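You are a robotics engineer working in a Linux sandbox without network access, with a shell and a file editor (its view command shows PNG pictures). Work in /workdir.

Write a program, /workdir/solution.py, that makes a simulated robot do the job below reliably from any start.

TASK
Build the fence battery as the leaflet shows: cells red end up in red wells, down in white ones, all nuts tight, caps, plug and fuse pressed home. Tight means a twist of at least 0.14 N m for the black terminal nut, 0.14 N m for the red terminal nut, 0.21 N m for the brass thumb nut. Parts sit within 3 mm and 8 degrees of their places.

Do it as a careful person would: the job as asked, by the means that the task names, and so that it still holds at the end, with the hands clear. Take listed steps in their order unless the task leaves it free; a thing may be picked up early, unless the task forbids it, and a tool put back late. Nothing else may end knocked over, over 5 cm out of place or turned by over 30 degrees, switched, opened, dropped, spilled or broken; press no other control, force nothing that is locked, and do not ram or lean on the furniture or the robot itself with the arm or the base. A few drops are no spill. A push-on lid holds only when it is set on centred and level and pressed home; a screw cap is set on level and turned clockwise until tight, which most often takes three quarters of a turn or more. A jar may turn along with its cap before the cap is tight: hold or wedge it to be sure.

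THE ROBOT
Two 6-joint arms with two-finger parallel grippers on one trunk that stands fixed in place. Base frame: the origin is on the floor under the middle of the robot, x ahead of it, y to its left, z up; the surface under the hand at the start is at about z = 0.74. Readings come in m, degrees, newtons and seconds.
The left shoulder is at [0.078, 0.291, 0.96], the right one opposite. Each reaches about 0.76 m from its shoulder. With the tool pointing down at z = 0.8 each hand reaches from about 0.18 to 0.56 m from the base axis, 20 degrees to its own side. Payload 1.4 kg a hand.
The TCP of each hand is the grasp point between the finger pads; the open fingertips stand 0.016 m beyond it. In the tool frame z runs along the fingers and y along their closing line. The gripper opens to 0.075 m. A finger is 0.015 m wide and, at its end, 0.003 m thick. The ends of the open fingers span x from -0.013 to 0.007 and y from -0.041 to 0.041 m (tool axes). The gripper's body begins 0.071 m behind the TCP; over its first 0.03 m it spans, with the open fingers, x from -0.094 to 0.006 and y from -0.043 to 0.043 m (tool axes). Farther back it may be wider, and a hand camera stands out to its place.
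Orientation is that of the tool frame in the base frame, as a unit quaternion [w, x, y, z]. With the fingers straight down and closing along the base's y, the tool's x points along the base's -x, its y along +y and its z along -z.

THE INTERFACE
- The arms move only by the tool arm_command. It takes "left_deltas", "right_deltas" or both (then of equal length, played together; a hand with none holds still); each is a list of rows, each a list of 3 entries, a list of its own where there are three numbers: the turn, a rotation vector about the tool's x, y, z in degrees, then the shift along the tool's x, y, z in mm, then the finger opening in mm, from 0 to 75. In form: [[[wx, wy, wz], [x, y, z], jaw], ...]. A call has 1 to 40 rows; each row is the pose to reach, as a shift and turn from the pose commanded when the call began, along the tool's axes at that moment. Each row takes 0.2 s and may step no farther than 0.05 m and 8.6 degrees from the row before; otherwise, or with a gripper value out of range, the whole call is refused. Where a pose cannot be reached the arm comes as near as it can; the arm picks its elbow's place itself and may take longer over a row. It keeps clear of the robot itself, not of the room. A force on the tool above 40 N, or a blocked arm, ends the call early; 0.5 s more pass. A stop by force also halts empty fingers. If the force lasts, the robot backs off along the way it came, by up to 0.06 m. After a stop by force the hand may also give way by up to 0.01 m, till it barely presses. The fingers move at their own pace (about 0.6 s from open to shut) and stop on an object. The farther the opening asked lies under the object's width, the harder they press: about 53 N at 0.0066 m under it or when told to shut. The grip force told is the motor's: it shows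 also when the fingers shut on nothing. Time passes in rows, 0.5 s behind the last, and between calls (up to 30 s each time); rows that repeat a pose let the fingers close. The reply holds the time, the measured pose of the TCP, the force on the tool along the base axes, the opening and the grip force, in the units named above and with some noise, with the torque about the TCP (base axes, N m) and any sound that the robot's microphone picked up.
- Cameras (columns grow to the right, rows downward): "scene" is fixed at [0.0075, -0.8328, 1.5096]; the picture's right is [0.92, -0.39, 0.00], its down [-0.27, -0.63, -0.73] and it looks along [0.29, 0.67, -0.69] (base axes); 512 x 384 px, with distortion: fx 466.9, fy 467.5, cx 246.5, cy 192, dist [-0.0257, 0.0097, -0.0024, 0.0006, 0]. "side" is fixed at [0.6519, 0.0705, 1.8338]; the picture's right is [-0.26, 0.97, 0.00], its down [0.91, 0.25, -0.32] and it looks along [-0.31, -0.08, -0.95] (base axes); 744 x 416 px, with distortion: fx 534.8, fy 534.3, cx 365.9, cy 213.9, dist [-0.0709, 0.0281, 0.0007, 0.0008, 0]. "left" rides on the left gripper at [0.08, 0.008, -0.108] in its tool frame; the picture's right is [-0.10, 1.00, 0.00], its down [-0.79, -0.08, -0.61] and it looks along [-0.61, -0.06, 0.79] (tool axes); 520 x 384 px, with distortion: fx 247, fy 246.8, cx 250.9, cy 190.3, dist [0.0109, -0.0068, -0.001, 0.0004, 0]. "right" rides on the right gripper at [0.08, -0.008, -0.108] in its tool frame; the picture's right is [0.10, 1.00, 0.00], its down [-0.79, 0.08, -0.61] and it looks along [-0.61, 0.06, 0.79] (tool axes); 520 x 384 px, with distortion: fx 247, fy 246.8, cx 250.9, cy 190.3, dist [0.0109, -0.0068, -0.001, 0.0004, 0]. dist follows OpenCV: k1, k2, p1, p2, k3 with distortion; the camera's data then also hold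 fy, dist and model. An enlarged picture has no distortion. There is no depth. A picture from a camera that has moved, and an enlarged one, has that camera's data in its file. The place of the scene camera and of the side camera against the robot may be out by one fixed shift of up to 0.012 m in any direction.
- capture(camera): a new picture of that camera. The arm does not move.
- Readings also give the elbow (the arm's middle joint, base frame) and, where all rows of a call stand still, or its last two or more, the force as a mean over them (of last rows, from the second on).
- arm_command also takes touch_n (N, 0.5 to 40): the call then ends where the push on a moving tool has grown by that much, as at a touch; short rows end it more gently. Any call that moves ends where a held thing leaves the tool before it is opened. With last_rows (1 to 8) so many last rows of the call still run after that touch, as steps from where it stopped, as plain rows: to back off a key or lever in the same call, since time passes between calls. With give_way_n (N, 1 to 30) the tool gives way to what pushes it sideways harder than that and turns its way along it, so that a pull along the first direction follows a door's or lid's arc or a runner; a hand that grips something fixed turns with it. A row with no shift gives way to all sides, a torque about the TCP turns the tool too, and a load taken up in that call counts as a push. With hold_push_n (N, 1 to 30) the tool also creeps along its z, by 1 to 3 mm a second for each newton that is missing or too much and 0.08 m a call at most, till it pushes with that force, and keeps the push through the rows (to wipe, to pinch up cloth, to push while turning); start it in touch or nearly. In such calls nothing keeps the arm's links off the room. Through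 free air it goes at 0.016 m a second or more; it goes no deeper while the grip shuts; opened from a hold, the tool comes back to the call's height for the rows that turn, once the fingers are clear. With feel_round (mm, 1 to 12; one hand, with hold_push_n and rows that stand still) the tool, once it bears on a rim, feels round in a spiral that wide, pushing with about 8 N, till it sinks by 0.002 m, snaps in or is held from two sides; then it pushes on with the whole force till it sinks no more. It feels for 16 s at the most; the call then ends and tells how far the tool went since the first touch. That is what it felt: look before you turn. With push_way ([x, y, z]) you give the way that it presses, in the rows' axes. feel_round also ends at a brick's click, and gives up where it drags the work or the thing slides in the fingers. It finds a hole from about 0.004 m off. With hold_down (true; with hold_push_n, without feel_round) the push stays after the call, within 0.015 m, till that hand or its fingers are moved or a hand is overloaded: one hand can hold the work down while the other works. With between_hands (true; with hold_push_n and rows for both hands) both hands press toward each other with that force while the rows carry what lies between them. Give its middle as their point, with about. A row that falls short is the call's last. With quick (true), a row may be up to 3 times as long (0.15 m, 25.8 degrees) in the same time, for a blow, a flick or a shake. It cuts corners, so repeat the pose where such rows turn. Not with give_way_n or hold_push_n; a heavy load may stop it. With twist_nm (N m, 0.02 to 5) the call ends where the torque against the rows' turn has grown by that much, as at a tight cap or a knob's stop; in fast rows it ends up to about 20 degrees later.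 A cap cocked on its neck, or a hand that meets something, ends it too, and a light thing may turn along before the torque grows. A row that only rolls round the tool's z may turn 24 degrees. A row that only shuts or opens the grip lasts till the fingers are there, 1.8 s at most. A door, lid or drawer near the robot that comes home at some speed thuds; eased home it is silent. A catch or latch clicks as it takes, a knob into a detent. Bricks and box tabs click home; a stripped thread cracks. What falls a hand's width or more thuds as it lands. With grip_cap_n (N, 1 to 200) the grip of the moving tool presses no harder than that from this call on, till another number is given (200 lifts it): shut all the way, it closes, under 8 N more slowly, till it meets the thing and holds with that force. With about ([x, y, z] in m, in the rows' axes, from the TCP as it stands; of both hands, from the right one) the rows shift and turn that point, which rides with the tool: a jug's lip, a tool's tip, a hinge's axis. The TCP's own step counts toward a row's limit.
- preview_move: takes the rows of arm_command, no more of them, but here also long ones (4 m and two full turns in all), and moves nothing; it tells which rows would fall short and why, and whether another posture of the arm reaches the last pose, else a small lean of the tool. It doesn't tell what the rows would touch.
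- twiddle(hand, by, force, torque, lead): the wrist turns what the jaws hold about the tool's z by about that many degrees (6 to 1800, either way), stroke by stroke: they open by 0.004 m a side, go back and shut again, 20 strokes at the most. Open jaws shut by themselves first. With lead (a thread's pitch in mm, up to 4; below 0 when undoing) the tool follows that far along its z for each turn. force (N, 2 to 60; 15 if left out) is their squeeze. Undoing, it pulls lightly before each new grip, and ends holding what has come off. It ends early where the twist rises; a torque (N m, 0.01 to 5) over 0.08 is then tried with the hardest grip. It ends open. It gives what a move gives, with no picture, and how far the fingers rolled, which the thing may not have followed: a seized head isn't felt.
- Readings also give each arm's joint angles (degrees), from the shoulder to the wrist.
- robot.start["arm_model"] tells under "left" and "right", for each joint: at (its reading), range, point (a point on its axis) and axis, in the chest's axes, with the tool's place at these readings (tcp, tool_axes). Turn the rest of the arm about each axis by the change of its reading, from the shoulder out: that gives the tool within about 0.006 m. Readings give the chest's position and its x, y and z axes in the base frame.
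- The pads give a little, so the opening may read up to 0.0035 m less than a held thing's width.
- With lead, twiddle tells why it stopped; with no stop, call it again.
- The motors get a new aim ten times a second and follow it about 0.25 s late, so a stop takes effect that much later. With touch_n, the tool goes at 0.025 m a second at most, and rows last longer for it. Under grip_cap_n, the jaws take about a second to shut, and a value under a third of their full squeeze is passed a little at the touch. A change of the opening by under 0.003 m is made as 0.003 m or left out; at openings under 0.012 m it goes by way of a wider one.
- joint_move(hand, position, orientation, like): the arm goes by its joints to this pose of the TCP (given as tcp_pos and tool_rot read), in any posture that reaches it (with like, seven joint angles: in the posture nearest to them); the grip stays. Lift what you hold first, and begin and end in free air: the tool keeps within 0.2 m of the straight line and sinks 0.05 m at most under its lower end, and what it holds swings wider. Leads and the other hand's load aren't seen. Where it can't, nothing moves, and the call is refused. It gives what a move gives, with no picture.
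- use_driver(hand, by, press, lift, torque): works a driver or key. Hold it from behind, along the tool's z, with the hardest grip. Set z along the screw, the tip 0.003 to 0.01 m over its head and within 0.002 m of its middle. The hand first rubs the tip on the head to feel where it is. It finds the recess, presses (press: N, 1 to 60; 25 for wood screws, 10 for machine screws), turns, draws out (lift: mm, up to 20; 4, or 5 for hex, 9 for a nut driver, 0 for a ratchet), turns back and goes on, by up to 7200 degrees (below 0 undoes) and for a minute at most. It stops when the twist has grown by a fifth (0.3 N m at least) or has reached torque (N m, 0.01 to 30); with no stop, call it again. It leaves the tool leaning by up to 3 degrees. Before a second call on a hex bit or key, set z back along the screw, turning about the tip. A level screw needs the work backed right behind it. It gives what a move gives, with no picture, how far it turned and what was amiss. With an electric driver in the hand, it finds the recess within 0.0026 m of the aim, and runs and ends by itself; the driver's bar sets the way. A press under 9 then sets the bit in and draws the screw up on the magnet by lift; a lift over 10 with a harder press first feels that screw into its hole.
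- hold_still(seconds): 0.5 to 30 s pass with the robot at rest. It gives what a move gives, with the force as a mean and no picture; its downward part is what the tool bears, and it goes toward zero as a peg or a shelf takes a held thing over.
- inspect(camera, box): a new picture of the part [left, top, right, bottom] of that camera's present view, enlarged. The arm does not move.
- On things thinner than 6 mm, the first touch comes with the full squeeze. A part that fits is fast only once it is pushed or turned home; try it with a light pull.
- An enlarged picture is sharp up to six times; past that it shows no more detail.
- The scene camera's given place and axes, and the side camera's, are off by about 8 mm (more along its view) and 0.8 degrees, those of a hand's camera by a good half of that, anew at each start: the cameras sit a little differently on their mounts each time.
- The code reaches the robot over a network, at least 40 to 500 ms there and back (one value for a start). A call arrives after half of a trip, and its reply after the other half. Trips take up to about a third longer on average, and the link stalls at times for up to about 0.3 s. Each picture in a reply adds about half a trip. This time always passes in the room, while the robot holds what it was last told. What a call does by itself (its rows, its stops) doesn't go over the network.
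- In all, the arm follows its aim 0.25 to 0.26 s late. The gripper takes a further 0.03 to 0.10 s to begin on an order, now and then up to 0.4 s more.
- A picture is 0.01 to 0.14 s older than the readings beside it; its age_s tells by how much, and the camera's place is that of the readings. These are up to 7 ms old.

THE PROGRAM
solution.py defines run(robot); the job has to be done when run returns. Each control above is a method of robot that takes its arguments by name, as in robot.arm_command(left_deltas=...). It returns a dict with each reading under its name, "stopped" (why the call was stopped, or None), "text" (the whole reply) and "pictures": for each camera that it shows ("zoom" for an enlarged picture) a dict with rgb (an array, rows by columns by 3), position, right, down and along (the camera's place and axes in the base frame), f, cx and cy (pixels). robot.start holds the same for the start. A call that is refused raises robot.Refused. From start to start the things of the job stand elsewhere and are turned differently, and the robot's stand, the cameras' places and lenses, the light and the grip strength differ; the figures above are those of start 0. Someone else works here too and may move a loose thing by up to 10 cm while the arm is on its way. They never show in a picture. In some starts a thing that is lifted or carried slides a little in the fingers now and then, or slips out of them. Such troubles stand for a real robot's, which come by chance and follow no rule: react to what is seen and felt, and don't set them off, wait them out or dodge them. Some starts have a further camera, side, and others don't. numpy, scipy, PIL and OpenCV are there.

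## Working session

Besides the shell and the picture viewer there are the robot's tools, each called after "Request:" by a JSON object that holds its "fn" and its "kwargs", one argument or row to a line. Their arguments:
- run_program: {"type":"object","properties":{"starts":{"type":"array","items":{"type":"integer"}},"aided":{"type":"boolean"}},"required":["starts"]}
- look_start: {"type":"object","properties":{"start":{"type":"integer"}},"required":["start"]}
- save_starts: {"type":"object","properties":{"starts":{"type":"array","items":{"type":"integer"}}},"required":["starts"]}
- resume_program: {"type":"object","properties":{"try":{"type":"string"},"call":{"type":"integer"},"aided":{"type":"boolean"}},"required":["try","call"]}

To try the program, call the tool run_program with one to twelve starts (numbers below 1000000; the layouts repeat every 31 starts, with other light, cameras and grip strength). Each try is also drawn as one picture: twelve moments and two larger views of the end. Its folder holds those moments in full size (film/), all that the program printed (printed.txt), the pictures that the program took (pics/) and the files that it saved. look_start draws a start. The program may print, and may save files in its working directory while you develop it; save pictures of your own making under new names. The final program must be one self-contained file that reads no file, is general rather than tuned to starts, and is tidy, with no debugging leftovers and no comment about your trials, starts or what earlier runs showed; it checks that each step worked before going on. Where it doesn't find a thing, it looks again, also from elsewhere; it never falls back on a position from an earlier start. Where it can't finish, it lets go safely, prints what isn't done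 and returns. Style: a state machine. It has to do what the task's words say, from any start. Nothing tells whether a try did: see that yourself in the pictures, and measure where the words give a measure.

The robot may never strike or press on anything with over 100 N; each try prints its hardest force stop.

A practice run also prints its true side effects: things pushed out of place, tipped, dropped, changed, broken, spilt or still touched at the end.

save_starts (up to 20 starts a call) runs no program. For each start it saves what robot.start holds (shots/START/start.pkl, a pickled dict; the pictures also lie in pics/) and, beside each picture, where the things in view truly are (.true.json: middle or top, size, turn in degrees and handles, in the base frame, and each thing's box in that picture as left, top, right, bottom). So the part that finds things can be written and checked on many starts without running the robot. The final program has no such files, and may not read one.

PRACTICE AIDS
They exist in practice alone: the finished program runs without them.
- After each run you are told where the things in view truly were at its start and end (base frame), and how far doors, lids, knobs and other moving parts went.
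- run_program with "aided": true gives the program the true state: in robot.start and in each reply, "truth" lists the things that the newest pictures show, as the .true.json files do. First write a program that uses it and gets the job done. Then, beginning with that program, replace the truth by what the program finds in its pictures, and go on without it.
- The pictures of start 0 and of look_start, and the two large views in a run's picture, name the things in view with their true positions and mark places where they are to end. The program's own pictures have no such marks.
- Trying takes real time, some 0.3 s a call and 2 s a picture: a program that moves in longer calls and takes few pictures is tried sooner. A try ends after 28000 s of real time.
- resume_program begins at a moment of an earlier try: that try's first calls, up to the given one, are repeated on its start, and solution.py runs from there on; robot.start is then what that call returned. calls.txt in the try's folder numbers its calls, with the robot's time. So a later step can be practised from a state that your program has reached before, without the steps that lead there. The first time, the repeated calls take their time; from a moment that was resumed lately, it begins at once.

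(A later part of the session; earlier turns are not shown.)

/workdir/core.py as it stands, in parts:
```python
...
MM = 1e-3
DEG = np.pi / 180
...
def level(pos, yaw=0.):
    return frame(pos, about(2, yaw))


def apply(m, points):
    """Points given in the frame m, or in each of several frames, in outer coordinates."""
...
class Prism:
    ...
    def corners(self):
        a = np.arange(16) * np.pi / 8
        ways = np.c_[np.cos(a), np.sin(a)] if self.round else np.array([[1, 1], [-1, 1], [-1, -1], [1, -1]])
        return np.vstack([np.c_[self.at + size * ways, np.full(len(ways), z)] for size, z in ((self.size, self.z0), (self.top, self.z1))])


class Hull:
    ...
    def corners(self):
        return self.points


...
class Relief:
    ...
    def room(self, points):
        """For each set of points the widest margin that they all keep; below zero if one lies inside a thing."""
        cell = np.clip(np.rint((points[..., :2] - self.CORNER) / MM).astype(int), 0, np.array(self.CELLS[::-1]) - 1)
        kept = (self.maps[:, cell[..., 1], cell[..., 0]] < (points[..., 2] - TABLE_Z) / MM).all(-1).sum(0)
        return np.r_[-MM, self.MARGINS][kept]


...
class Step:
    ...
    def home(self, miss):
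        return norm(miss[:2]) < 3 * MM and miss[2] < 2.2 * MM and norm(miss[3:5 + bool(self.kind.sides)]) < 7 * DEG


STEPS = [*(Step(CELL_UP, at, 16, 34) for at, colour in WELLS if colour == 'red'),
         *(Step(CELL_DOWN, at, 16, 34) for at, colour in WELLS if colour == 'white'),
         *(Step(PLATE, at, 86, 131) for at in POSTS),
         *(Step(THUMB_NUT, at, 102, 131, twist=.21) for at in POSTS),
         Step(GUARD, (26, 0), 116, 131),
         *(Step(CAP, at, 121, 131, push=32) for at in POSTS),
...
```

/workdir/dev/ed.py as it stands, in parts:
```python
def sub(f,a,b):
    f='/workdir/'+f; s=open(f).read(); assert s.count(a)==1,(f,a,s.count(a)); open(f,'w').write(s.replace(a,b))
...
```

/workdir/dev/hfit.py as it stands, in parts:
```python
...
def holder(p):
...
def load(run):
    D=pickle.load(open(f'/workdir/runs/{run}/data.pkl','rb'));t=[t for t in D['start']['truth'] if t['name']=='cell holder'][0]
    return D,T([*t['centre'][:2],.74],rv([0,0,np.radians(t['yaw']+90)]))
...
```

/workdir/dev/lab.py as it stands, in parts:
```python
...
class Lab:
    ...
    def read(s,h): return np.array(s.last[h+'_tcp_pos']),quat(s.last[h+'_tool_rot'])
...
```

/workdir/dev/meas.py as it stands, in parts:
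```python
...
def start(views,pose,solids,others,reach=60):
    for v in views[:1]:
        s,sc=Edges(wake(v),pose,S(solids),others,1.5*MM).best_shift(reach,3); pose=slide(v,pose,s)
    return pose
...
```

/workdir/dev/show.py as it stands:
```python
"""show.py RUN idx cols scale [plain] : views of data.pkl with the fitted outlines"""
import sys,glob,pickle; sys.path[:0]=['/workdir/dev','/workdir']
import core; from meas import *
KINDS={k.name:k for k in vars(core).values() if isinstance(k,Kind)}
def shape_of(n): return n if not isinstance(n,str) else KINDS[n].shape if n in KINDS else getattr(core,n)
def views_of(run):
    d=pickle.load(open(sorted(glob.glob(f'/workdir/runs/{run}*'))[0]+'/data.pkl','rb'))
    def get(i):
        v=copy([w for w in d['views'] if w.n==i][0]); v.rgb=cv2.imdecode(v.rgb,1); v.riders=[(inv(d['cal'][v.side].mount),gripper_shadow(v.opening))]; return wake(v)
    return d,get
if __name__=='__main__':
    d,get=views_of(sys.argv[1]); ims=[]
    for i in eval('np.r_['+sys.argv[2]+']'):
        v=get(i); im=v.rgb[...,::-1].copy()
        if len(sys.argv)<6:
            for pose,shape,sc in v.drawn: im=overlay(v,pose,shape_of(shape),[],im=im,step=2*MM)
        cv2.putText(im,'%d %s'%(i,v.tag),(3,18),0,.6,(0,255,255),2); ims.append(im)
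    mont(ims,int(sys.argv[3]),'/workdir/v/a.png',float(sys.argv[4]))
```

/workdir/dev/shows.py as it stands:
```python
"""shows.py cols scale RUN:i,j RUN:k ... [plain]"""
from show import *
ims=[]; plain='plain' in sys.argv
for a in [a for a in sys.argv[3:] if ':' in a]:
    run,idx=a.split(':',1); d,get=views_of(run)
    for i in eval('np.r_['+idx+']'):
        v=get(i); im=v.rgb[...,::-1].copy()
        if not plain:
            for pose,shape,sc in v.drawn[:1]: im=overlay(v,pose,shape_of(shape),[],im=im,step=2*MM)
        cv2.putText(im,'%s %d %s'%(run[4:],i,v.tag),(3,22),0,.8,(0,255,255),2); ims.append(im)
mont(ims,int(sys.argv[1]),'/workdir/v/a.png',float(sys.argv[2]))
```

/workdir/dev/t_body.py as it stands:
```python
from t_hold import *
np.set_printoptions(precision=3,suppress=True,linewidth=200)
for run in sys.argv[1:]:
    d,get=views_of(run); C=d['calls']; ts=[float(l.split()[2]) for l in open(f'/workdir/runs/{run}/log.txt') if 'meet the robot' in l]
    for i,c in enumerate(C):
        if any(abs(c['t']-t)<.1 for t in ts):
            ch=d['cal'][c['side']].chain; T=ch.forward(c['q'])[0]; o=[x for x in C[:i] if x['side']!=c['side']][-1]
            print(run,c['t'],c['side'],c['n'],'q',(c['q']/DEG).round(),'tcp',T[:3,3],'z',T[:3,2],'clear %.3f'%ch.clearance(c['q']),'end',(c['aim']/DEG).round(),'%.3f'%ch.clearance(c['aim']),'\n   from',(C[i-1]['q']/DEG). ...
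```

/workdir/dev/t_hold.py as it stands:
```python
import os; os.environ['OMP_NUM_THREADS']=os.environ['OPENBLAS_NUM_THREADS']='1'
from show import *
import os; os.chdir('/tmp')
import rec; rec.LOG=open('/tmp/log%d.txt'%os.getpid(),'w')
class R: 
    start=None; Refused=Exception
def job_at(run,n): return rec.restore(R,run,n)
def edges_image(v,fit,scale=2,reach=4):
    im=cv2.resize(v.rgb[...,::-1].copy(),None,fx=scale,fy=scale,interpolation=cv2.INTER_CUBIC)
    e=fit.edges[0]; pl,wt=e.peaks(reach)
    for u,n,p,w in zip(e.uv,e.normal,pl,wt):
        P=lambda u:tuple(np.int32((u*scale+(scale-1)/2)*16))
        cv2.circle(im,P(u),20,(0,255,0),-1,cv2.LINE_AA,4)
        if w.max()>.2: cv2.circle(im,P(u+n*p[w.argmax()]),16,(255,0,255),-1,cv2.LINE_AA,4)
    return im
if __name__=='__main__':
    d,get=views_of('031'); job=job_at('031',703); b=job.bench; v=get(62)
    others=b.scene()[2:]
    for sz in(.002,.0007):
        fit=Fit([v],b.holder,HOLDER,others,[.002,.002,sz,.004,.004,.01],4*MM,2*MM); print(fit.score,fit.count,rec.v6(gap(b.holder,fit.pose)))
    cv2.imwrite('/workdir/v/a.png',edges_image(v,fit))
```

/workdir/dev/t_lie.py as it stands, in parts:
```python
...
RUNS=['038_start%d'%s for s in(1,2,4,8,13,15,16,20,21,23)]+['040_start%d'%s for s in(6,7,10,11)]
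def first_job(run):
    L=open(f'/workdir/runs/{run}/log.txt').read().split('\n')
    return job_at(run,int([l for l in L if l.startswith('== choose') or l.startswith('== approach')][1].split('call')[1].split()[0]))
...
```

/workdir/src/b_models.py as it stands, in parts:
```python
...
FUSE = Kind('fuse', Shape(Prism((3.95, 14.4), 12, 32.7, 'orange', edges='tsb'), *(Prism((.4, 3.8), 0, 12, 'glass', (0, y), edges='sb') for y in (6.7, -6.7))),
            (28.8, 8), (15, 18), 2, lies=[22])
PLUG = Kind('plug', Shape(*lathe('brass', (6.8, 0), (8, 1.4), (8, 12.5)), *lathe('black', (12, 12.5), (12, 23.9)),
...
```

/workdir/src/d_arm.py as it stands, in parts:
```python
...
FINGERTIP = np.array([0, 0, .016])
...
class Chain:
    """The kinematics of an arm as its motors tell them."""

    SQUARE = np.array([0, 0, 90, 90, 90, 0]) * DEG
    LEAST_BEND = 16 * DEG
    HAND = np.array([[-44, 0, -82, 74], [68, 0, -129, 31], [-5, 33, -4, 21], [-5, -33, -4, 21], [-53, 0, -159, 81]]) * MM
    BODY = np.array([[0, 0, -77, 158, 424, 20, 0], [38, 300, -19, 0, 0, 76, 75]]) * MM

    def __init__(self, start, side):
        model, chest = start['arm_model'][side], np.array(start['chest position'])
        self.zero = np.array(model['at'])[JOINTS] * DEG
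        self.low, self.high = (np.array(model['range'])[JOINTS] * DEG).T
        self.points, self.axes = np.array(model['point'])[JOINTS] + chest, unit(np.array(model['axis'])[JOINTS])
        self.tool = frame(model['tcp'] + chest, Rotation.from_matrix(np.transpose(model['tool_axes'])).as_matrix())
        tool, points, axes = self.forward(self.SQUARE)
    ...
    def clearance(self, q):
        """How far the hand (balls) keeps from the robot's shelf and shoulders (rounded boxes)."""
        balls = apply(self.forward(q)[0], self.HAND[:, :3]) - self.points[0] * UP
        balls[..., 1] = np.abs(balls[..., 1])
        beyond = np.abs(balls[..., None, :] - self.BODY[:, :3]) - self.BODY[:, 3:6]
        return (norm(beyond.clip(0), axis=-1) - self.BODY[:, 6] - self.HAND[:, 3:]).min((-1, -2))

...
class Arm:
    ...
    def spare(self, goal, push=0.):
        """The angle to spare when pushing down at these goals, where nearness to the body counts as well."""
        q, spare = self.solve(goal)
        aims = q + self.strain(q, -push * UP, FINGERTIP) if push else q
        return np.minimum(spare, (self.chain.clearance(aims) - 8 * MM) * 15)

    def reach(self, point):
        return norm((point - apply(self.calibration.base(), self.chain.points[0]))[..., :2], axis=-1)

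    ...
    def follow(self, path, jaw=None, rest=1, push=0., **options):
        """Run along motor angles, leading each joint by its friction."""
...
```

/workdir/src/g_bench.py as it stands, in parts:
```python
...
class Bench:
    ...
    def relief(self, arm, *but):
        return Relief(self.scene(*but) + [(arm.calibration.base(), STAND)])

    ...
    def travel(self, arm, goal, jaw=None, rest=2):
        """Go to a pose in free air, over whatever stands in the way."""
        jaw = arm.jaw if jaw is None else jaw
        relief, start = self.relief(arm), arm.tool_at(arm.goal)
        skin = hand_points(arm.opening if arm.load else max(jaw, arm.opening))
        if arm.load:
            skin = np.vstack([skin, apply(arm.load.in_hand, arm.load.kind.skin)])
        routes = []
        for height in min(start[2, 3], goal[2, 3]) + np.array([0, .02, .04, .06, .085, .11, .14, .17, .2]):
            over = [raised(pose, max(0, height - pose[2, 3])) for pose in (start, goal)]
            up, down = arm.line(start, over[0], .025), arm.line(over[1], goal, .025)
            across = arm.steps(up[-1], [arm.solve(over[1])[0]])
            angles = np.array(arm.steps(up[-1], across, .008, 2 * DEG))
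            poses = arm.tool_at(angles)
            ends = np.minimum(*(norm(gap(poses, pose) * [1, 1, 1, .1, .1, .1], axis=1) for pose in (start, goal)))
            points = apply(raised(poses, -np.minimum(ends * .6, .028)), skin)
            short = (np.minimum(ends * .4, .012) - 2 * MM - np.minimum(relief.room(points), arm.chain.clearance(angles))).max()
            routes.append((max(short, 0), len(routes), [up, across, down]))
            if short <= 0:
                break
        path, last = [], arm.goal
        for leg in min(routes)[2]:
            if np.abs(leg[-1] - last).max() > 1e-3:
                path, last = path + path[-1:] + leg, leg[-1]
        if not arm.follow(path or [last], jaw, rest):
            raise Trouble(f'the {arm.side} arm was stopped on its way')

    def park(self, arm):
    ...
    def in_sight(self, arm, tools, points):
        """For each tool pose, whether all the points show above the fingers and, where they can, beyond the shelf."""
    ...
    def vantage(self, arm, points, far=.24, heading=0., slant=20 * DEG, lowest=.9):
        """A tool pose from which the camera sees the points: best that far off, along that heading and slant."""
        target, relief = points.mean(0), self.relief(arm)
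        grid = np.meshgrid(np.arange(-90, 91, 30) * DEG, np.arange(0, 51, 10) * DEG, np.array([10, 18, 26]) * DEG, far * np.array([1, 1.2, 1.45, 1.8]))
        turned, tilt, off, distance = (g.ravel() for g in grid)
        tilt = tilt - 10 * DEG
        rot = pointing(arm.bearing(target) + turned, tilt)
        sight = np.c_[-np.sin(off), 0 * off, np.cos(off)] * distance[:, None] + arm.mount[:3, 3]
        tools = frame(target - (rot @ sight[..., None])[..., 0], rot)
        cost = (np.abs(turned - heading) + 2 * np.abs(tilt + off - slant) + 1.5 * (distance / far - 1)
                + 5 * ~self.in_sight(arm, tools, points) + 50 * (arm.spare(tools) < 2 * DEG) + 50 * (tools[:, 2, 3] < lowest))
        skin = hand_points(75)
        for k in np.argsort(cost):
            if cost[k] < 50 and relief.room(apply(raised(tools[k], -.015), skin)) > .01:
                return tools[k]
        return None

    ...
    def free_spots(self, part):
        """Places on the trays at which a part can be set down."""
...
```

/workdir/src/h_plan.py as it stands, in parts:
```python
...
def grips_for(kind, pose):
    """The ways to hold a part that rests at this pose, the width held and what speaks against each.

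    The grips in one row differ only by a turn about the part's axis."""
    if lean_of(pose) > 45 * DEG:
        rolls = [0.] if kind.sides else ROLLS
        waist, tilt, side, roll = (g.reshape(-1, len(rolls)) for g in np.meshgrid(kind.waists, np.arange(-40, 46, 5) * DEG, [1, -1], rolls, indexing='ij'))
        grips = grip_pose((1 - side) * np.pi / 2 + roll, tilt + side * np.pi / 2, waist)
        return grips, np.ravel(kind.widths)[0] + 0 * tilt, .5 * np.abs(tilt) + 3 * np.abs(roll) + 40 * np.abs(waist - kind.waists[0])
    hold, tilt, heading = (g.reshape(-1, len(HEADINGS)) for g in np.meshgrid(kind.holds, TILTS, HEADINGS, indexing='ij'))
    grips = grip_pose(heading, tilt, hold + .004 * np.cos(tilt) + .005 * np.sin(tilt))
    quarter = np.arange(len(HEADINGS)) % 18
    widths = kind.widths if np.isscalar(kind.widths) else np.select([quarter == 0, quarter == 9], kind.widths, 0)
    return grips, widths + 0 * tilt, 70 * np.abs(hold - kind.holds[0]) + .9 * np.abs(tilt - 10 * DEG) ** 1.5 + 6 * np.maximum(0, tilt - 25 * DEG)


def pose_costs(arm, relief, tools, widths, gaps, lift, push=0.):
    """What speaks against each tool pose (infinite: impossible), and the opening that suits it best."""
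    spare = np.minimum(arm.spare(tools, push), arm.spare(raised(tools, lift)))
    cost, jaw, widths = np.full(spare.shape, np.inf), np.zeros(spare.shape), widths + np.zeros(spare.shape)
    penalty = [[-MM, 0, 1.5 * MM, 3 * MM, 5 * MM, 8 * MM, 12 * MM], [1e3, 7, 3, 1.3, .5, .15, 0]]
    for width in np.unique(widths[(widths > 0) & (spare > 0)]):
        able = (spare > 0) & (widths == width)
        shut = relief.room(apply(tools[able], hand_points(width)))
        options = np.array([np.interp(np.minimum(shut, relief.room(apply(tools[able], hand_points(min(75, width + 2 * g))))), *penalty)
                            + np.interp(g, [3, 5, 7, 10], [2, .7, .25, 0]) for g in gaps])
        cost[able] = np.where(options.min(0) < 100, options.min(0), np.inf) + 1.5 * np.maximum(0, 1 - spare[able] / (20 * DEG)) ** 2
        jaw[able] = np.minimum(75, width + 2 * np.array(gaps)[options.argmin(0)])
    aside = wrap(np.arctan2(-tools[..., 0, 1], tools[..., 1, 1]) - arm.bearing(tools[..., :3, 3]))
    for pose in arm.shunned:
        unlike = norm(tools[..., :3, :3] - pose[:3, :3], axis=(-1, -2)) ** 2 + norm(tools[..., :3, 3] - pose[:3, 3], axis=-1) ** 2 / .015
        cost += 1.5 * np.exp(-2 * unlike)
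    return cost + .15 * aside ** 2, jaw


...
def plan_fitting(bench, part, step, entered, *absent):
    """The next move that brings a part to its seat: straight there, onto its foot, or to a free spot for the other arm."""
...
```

```bash
cd /workdir/dev; cat >> t_body.py <<'E'
            print('   balls',(apply(T,ch.HAND[:,:3])*1000).round().tolist(), ch.points[0])
E
python3 t_body.py 042_start14 040_start6 040_start11 | grep balls; cat ed.py; ls ../shots | head -40 | tr '\n' ' '; python3 - <<'E'
import pickle,numpy as np
s=pickle.load(open('/workdir/shots/0/start.pkl','rb')); print(np.round(s['arm_model']['left']['range']))
E
```

```text
   balls [[123.0, 48.0, 1081.0], [3.0, 31.0, 1093.0], [104.0, 76.0, 994.0], [114.0, 11.0, 996.0], [108.0, 48.0, 1157.0]] [0.06  0.3   0.919]
   balls [[120.0, 50.0, 1082.0], [0.0, 32.0, 1094.0], [101.0, 78.0, 995.0], [111.0, 13.0, 997.0], [106.0, 50.0, 1158.0]] [0.06  0.3   0.919]
   balls [[120.0, -32.0, 1081.0], [-1.0, -31.0, 1084.0], [112.0, 1.0, 994.0], [112.0, -65.0, 995.0], [101.0, -31.0, 1156.0]] [ 0.06  -0.3    0.919]
   balls [[121.0, -31.0, 1080.0], [-0.0, -30.0, 1083.0], [114.0, 1.0, 993.0], [113.0, -65.0, 993.0], [102.0, -31.0, 1155.0]] [ 0.06  -0.3    0.919]
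   balls [[121.0, -32.0, 1082.0], [-1.0, -32.0, 1085.0], [113.0, 0.0, 995.0], [113.0, -66.0, 995.0], [101.0, -32.0, 1157.0]] [ 0.06  -0.3    0.919]
   balls [[114.0, 24.0, 1092.0], [-7.0, 31.0, 1097.0], [107.0, 58.0, 1006.0], [103.0, -7.0, 1005.0], [96.0, 23.0, 1168.0]] [0.06  0.3   0.919]
def sub(f,a,b):
    f='/workdir/'+f; s=open(f).read(); assert s.count(a)==1,(f,a,s.count(a)); open(f,'w').write(s.replace(a,b))
def between(f,a,z,b):
    """replace from the start of a up to (not including) z"""
    f='/workdir/'+f; s=open(f).read(); assert s.count(a)==1,(f,a,s.count(a)); i=s.index(a); j=s.index(z,i+1) if z else len(s); open(f,'w').write(s[:i]+b+s[j:])
0 1 10 11 12 13 14 15 16 17 18 19 2 20 21 22 23 24 25 26 27 28 29 3 30 4 5 6 7 8 9 [[-148.  173.]
 [ -88.  118.]
 [   0.    0.]
 [   2.  175.]
 [ -88.   88.]
 [   2.  178.]
 [-118.  118.]]
```

View /workdir/start0/pics/000_scene.png

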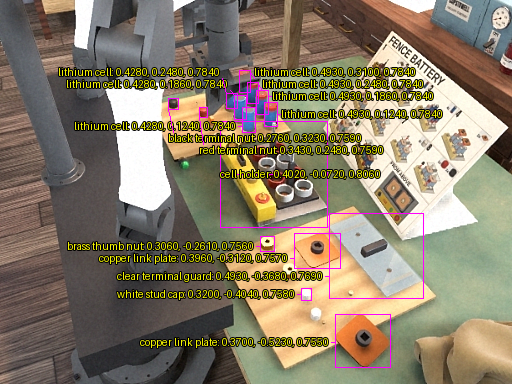

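```bash
cd /workdir/dev; python3 - <<'E'
from ed import *
sub('src/d_arm.py',"[38, 300, -19, 0, 0, 76, 75]]) * MM","[38, 300, -19, 0, 0, 76, 85], [-20, 0, 200, 0, 0, 300, 50]]) * MM")
sub('src/d_arm.py',"from the robot's shelf and shoulders (rounded boxes)","from the robot's shelf, shoulders and neck (rounded boxes)")
sub('src/g_bench.py',"np.minimum(relief.room(points), arm.chain.clearance(angles))","np.minimum(relief.room(points), arm.chain.clearance(angles) - 8 * MM)")
sub('src/g_bench.py',"""        if not arm.follow(path or [last], jaw, rest):
""","""        if not arm.follow(path or [last], jaw, rest):
            arm.shunned.append(goal)
""")
sub('src/g_bench.py',"""        cost = (np.abs(turned - heading) + 2 * np.abs(tilt + off - slant) + 1.5 * (distance / far - 1)
                + 5 * ~self.in_sight(arm, tools, points) + 50 * (arm.spare(tools) < 2 * DEG) + 50 * (tools[:, 2, 3] < lowest))""",
"""        cost = (np.abs(turned - heading) + 2 * np.abs(tilt + off - slant) + 1.5 * (distance / far - 1) + 3 * arm.dislike(tools)
                + 5 * ~self.in_sight(arm, tools, points) + 50 * (arm.spare(tools) < 4 * DEG) + 50 * (tools[:, 2, 3] < lowest))""")
sub('src/h_plan.py',"""    for pose in arm.shunned:
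        unlike = norm(tools[..., :3, :3] - pose[:3, :3], axis=(-1, -2)) ** 2 + norm(tools[..., :3, 3] - pose[:3, 3], axis=-1) ** 2 / .015
        cost += 1.5 * np.exp(-2 * unlike)
    return cost + .15 * aside ** 2, jaw""","""    return cost + 1.5 * arm.dislike(tools) + .15 * aside ** 2, jaw""")
sub('src/d_arm.py',"""    def reach(self, point):""","""    def dislike(self, tools):
        \"\"\"How like these tool poses are to those at which there has been trouble.\"\"\"
        return sum(np.exp(-2 * (((tools - pose) * [1, 1, 1, 8]) ** 2).sum((-1, -2))) for pose in self.shunned)

    def reach(self, point):""")
sub('src/h_plan.py',"""tilt + side * np.pi / 2, waist)
""","""tilt + side * np.pi / 2, waist)
        tips = apply(grips, FINGERTIP + np.outer([-5, 7], [MM, 0, 0]))[..., 0].max(-1)
        grips[..., 0, 3] -= np.maximum(0, tips - kind.shape.corners[:, 0].max() + 1.2 * MM)
""")
sub('src/b_models.py',"(28.8, 8), (15, 18), 2, lies=[22])","(28.8, 8), (15, 18), 2, lies=(22, 27))")
E
cd ..; python3 build.py; cat > dev/t_fuse.py <<'E'
from t_lie import *
RUNS+=['042_start%d'%s for s in(12,14,3,5)]
def full(b,n):
    for p,s in list(zip(b.parts,STEPS))[:n]: p.pose,p.fitted=b.holder@s.seat,True
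if __name__=='__main__':
  rng=np.random.default_rng(1)
  for run in RUNS[int(sys.argv[1])::2]:
    job=first_job(run); b=job.bench; full(b,17); part=b.parts[17]; home=part.pose; res=[]
    for t in range(4):
        spots=b.free_spots(part); spots=spots[norm(spots-home[:3,3],axis=1)<.12]
        part.pose=level(spots[rng.integers(len(spots))],rng.uniform(0,6.3))@FUSE.fallen[0]; s=''
        for k in range(3):
            m=plan_fitting(b,part,STEPS[17],False); s+='%s%s%.0f '%('F' if m.final else 'v',m.arm.side[0],m.cost)
            if m.cost==np.inf or m.final: break
            part.pose=m.target
        if m.final and m.cost<np.inf: s+='t%.0f '%(np.arccos(-(m.target@m.grip)[2,2])/DEG)
        res.append(s)
    print(run,'slot x %.2f'%(b.holder@STEPS[17].seat)[0,3],'| '.join(res))
E
cd dev; python3 t_fuse.py 0 & python3 t_fuse.py 1; wait
```

```text
038_start2 slot x 0.47 Fl1 t75 | Fl1 t70 | Fl2 t55 | vl10 Fl1 t70 
038_start8 slot x 0.38 vl10 vl10 vl10 | vl10 vl10 vl10 | vl10 vr10 vr10 | vl10 vl10 vl10 
038_start15 slot x 0.43 Fl2 t75 | vl10 Fl1 t60 | Fl1 t60 | vl10 Fl1 t60 
038_start20 slot x 0.37 vl10 vr10 vr10 | vl10 vr10 vr10 | vl10 vr10 vr10 | vl10 vr10 vr10 
038_start23 slot x 0.44 Fl2 t70 | vl10 Fl1 t70 | Fl1 t65 | Fl2 t75 
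040_start7 slot x 0.41 Fl1 t55 | Fl1 t60 | Fl1 t60 | vl10 Fl1 t55 
040_start11 slot x 0.33 vl10 vr10 vl10 | vl10 vr10 vl10 | vr10 vl10 vr10 | vl10 vr10 vl10 
042_start14 slot x 0.38 vl10 vr10 vr10 | vl11 vr10 vr10 | vl10 vr10 vr10 | vl10 vl10 vl10 
038_start1 slot x 0.30 vl10 vr10 vl10 | vr10 vl10 vr10 | vl10 vr10 vl10 | vl10 vr10 vl10 
038_start4 slot x 0.43 vl10 Fl3 t65 | vl10 Fl3 t65 | vl10 Fl2 t60 | vl10 vl10 Fl2 t60 
038_start13 slot x 0.28 vl10 vr10 vl10 | vl10 vr10 vl10 | vr10 vl10 vr10 | vl10 vr10 vl10 
038_start16 slot x 0.35 vl10 vl10 vl10 | vl10 vl10 vl10 | vl10 vl10 vl10 | vl10 vr10 vr10 
038_start21 slot x 0.43 Fl2 t70 | vl10 Fl1 t60 | Fl1 t60 | Fl3 t70 
040_start6 slot x 0.30 vl10 vr10 vr10 | vl10 vr10 vr10 | vl10 vr10 vr10 | vl10 vr10 vr10 
040_start10 slot x 0.32 vr10 vl10 vr10 | vl10 vr10 vl10 | vr10 vl10 vr10 | vl10 vr10 vl10 
042_start12 slot x 0.38 vl10 vr10 vr10 | vl10 vl10 vl10 | vl10 vr10 vr10 | vl10 vl10 vl10 
042_start3 slot x 0.44 vl10 vr10 vr10 | vl10 vl10 vl10 | vl10 vl10 vl10 | vl10 vl10 vl10 Traceback (most recent call last):
  File "/workdir/dev/t_fuse.py", line 10, in <module>
    spots=b.free_spots(part); spots=spots[norm(spots-home[:3,3],axis=1)<.12]
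                                                     ~~~~^^^^^^
TypeError: 'NoneType' object is not subscriptable
```

```bash
cd /workdir; ls runs/042_start12/film runs/042_start14/film | tr '\n' ' '; cd dev; python3 - <<'E'
from show import *
for run in('042_start12','042_start14'):
    d,get=views_of(run); print([(v.n,v.tag[:3]) for v in d['views'] if 176<v.n<225][::3])
E
grep -n -B3 "DROP fuse" ../runs/042_start12/log.txt | cut -c1-100;  grep -n -B3 "DROP plug" ../runs/042_start14/log.txt | cut -c1-100
```

```text
runs/042_start12/film: 00_0s.png 01_52s.png 02_92s.png 03_181s.png 04_260s.png 05_402s.png 06_558s.png 07_818s.png 08_960s.png 09_1192s.png 10_1400s.png 11_1720s.png  runs/042_start14/film: 00_0s.png 01_38s.png 02_104s.png 03_148s.png 04_215s.png 05_303s.png 06_469s.png 07_647s.png 08_802s.png 09_939s.png 10_1161s.png 11_1311s.png [(177, 'sur'), (180, 'sur'), (183, 'sig'), (186, 'sig'), (189, 'sur'), (192, 'sur'), (195, 'sur'), (198, 'sur'), (201, 'sur'), (204, 'sur'), (207, 'sur'), (210, 'sur'), (213, 'sur'), (216, 'sur'), (219, 'sur'), (222, 'sur')]
[(177, 'sur'), (180, 'sig'), (183, 'mea'), (186, 'mea'), (189, 'sur'), (192, 'sur'), (195, 'exa'), (198, 'sur'), (201, 'sur'), (204, 'exa'), (207, 'sig'), (210, 'sur'), (213, 'sur'), (216, 'sur'), (219, 'sur'), (222, 'sur')]
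428-  glide [ 0.5  0.7 -0.9  0.1  0.   0. ] F [ 0.7 -0.5 -0.7]
429-  inhand 188 0.55 0.62 n122 [-0.2 -0.   0.1 -0.1  1.4  0.1] y -0.0 open 27.8
430-== insert fuse call 569 t 1004 cpu 81
431:DROP fuse row 7 of 13 at [0.4 0.  0.9] open 0.0
467-  glide [-0.3 -0.4 -5.8 -0.4  0.4 -0.1] F [ 3.   3.1 -0.1]
468-  inhand 209 0.54 0.55 n132 [ 2.1  0.5 -2.5 -0.5  0.6  0.2] y 0.5 open 22.4
469-== insert plug call 617 t 1022 cpu 86
470:DROP plug row 1 of 17 at [0.4 0.1 0.9] open 0.0
```

```bash
cd /workdir/dev; python3 shows.py 4 .7 042_start12:189,191,193,195 042_start14:210,212,214,216 plain && echo ok
```

```text
ok
```

View /workdir/v/a.png

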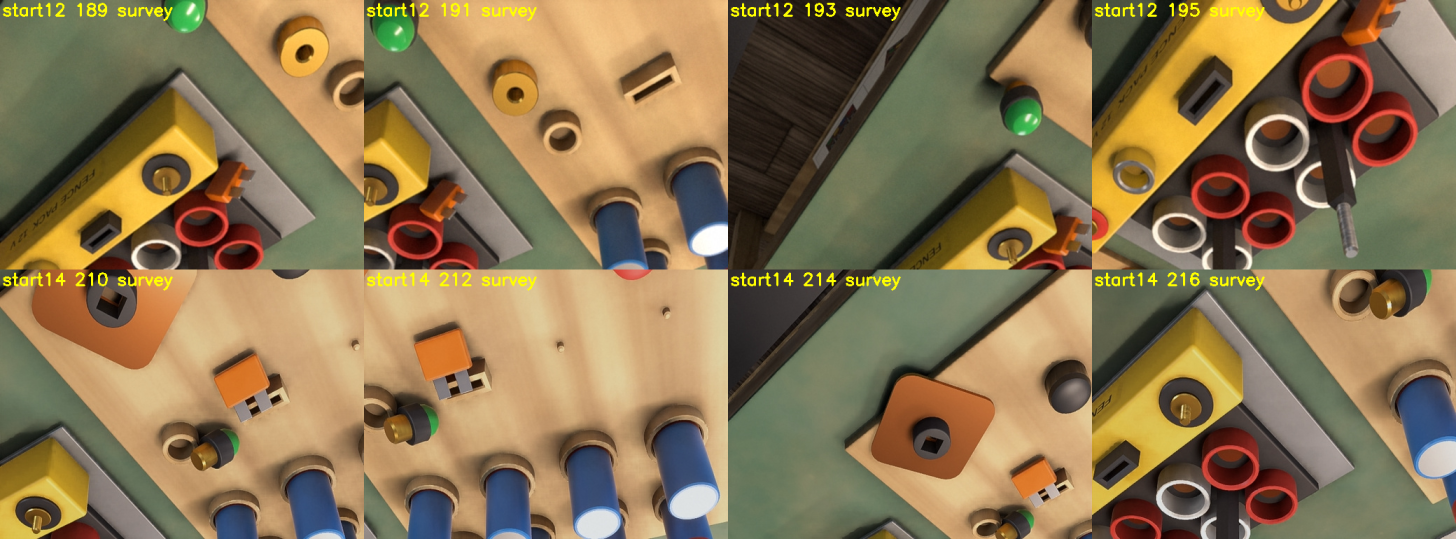

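```bash
cd /workdir; python3 - <<'E'
import glob,re
n=0
for f in sorted(glob.glob('runs/0[234]*_start*/log.txt')):
    L=open(f).read().split('\n'); st=''; last=[]
    for i,l in enumerate(L):
        if l.startswith('=='): st=l; last=[]
        elif l.startswith('  ') and not l.startswith('    !'): last.append(l.split()[0])
        if 'held thing left' in l and not any('DROP' in x for x in L[i:i+2]):
            n+=1; print(f[5:-8],st[3:40],'|',' '.join(last[-3:]),'|',l.split('stopped')[1][:14], 'thud' in l+L[i+1]+L[i+2])
print(n)
E
```

```text
038_start1 insert white cap call 683 t 1411 cpu  |  |  in row 8 (rig False
038_start13 insert link plate call 374 t 647 cpu  |  |  in row 5 (rig False
038_start13 grasp link plate call 397 t 675 cpu 5 | glide sight shut |  in row 8 (rig False
038_start13 insert link plate call 433 t 732 cpu  |  |  in row 4 (rig False
038_start2 insert cell, red end up call 125 t 19 |  |  in row 5 (lef False
038_start21 insert cell, red end down call 315 t  | holder inhand AIM |  in row 4 (rig False
038_start23 insert plug call 1229 t 2483 cpu 109 |  |  in row 5 (rig False
040_start11 insert cell, red end up call 183 t 31 |  |  in row 5 (rig False
040_start11 grasp cell, red end down call 1328 t  | glide sight shut |  in row 8 (rig False
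040_start6 insert cell, red end up call 315 t 54 |  |  in row 5 (lef False
040_start7 grasp cell, red end up call 195 t 376 | glide sight shut |  in row 10 (ri False
041_start12 insert cell, red end down call 450 t  |  |  in row 5 (rig False
042_start5 grasp brass thumb nut call 361 t 658  | glide sight shut |  in row 6 (rig False
13
```

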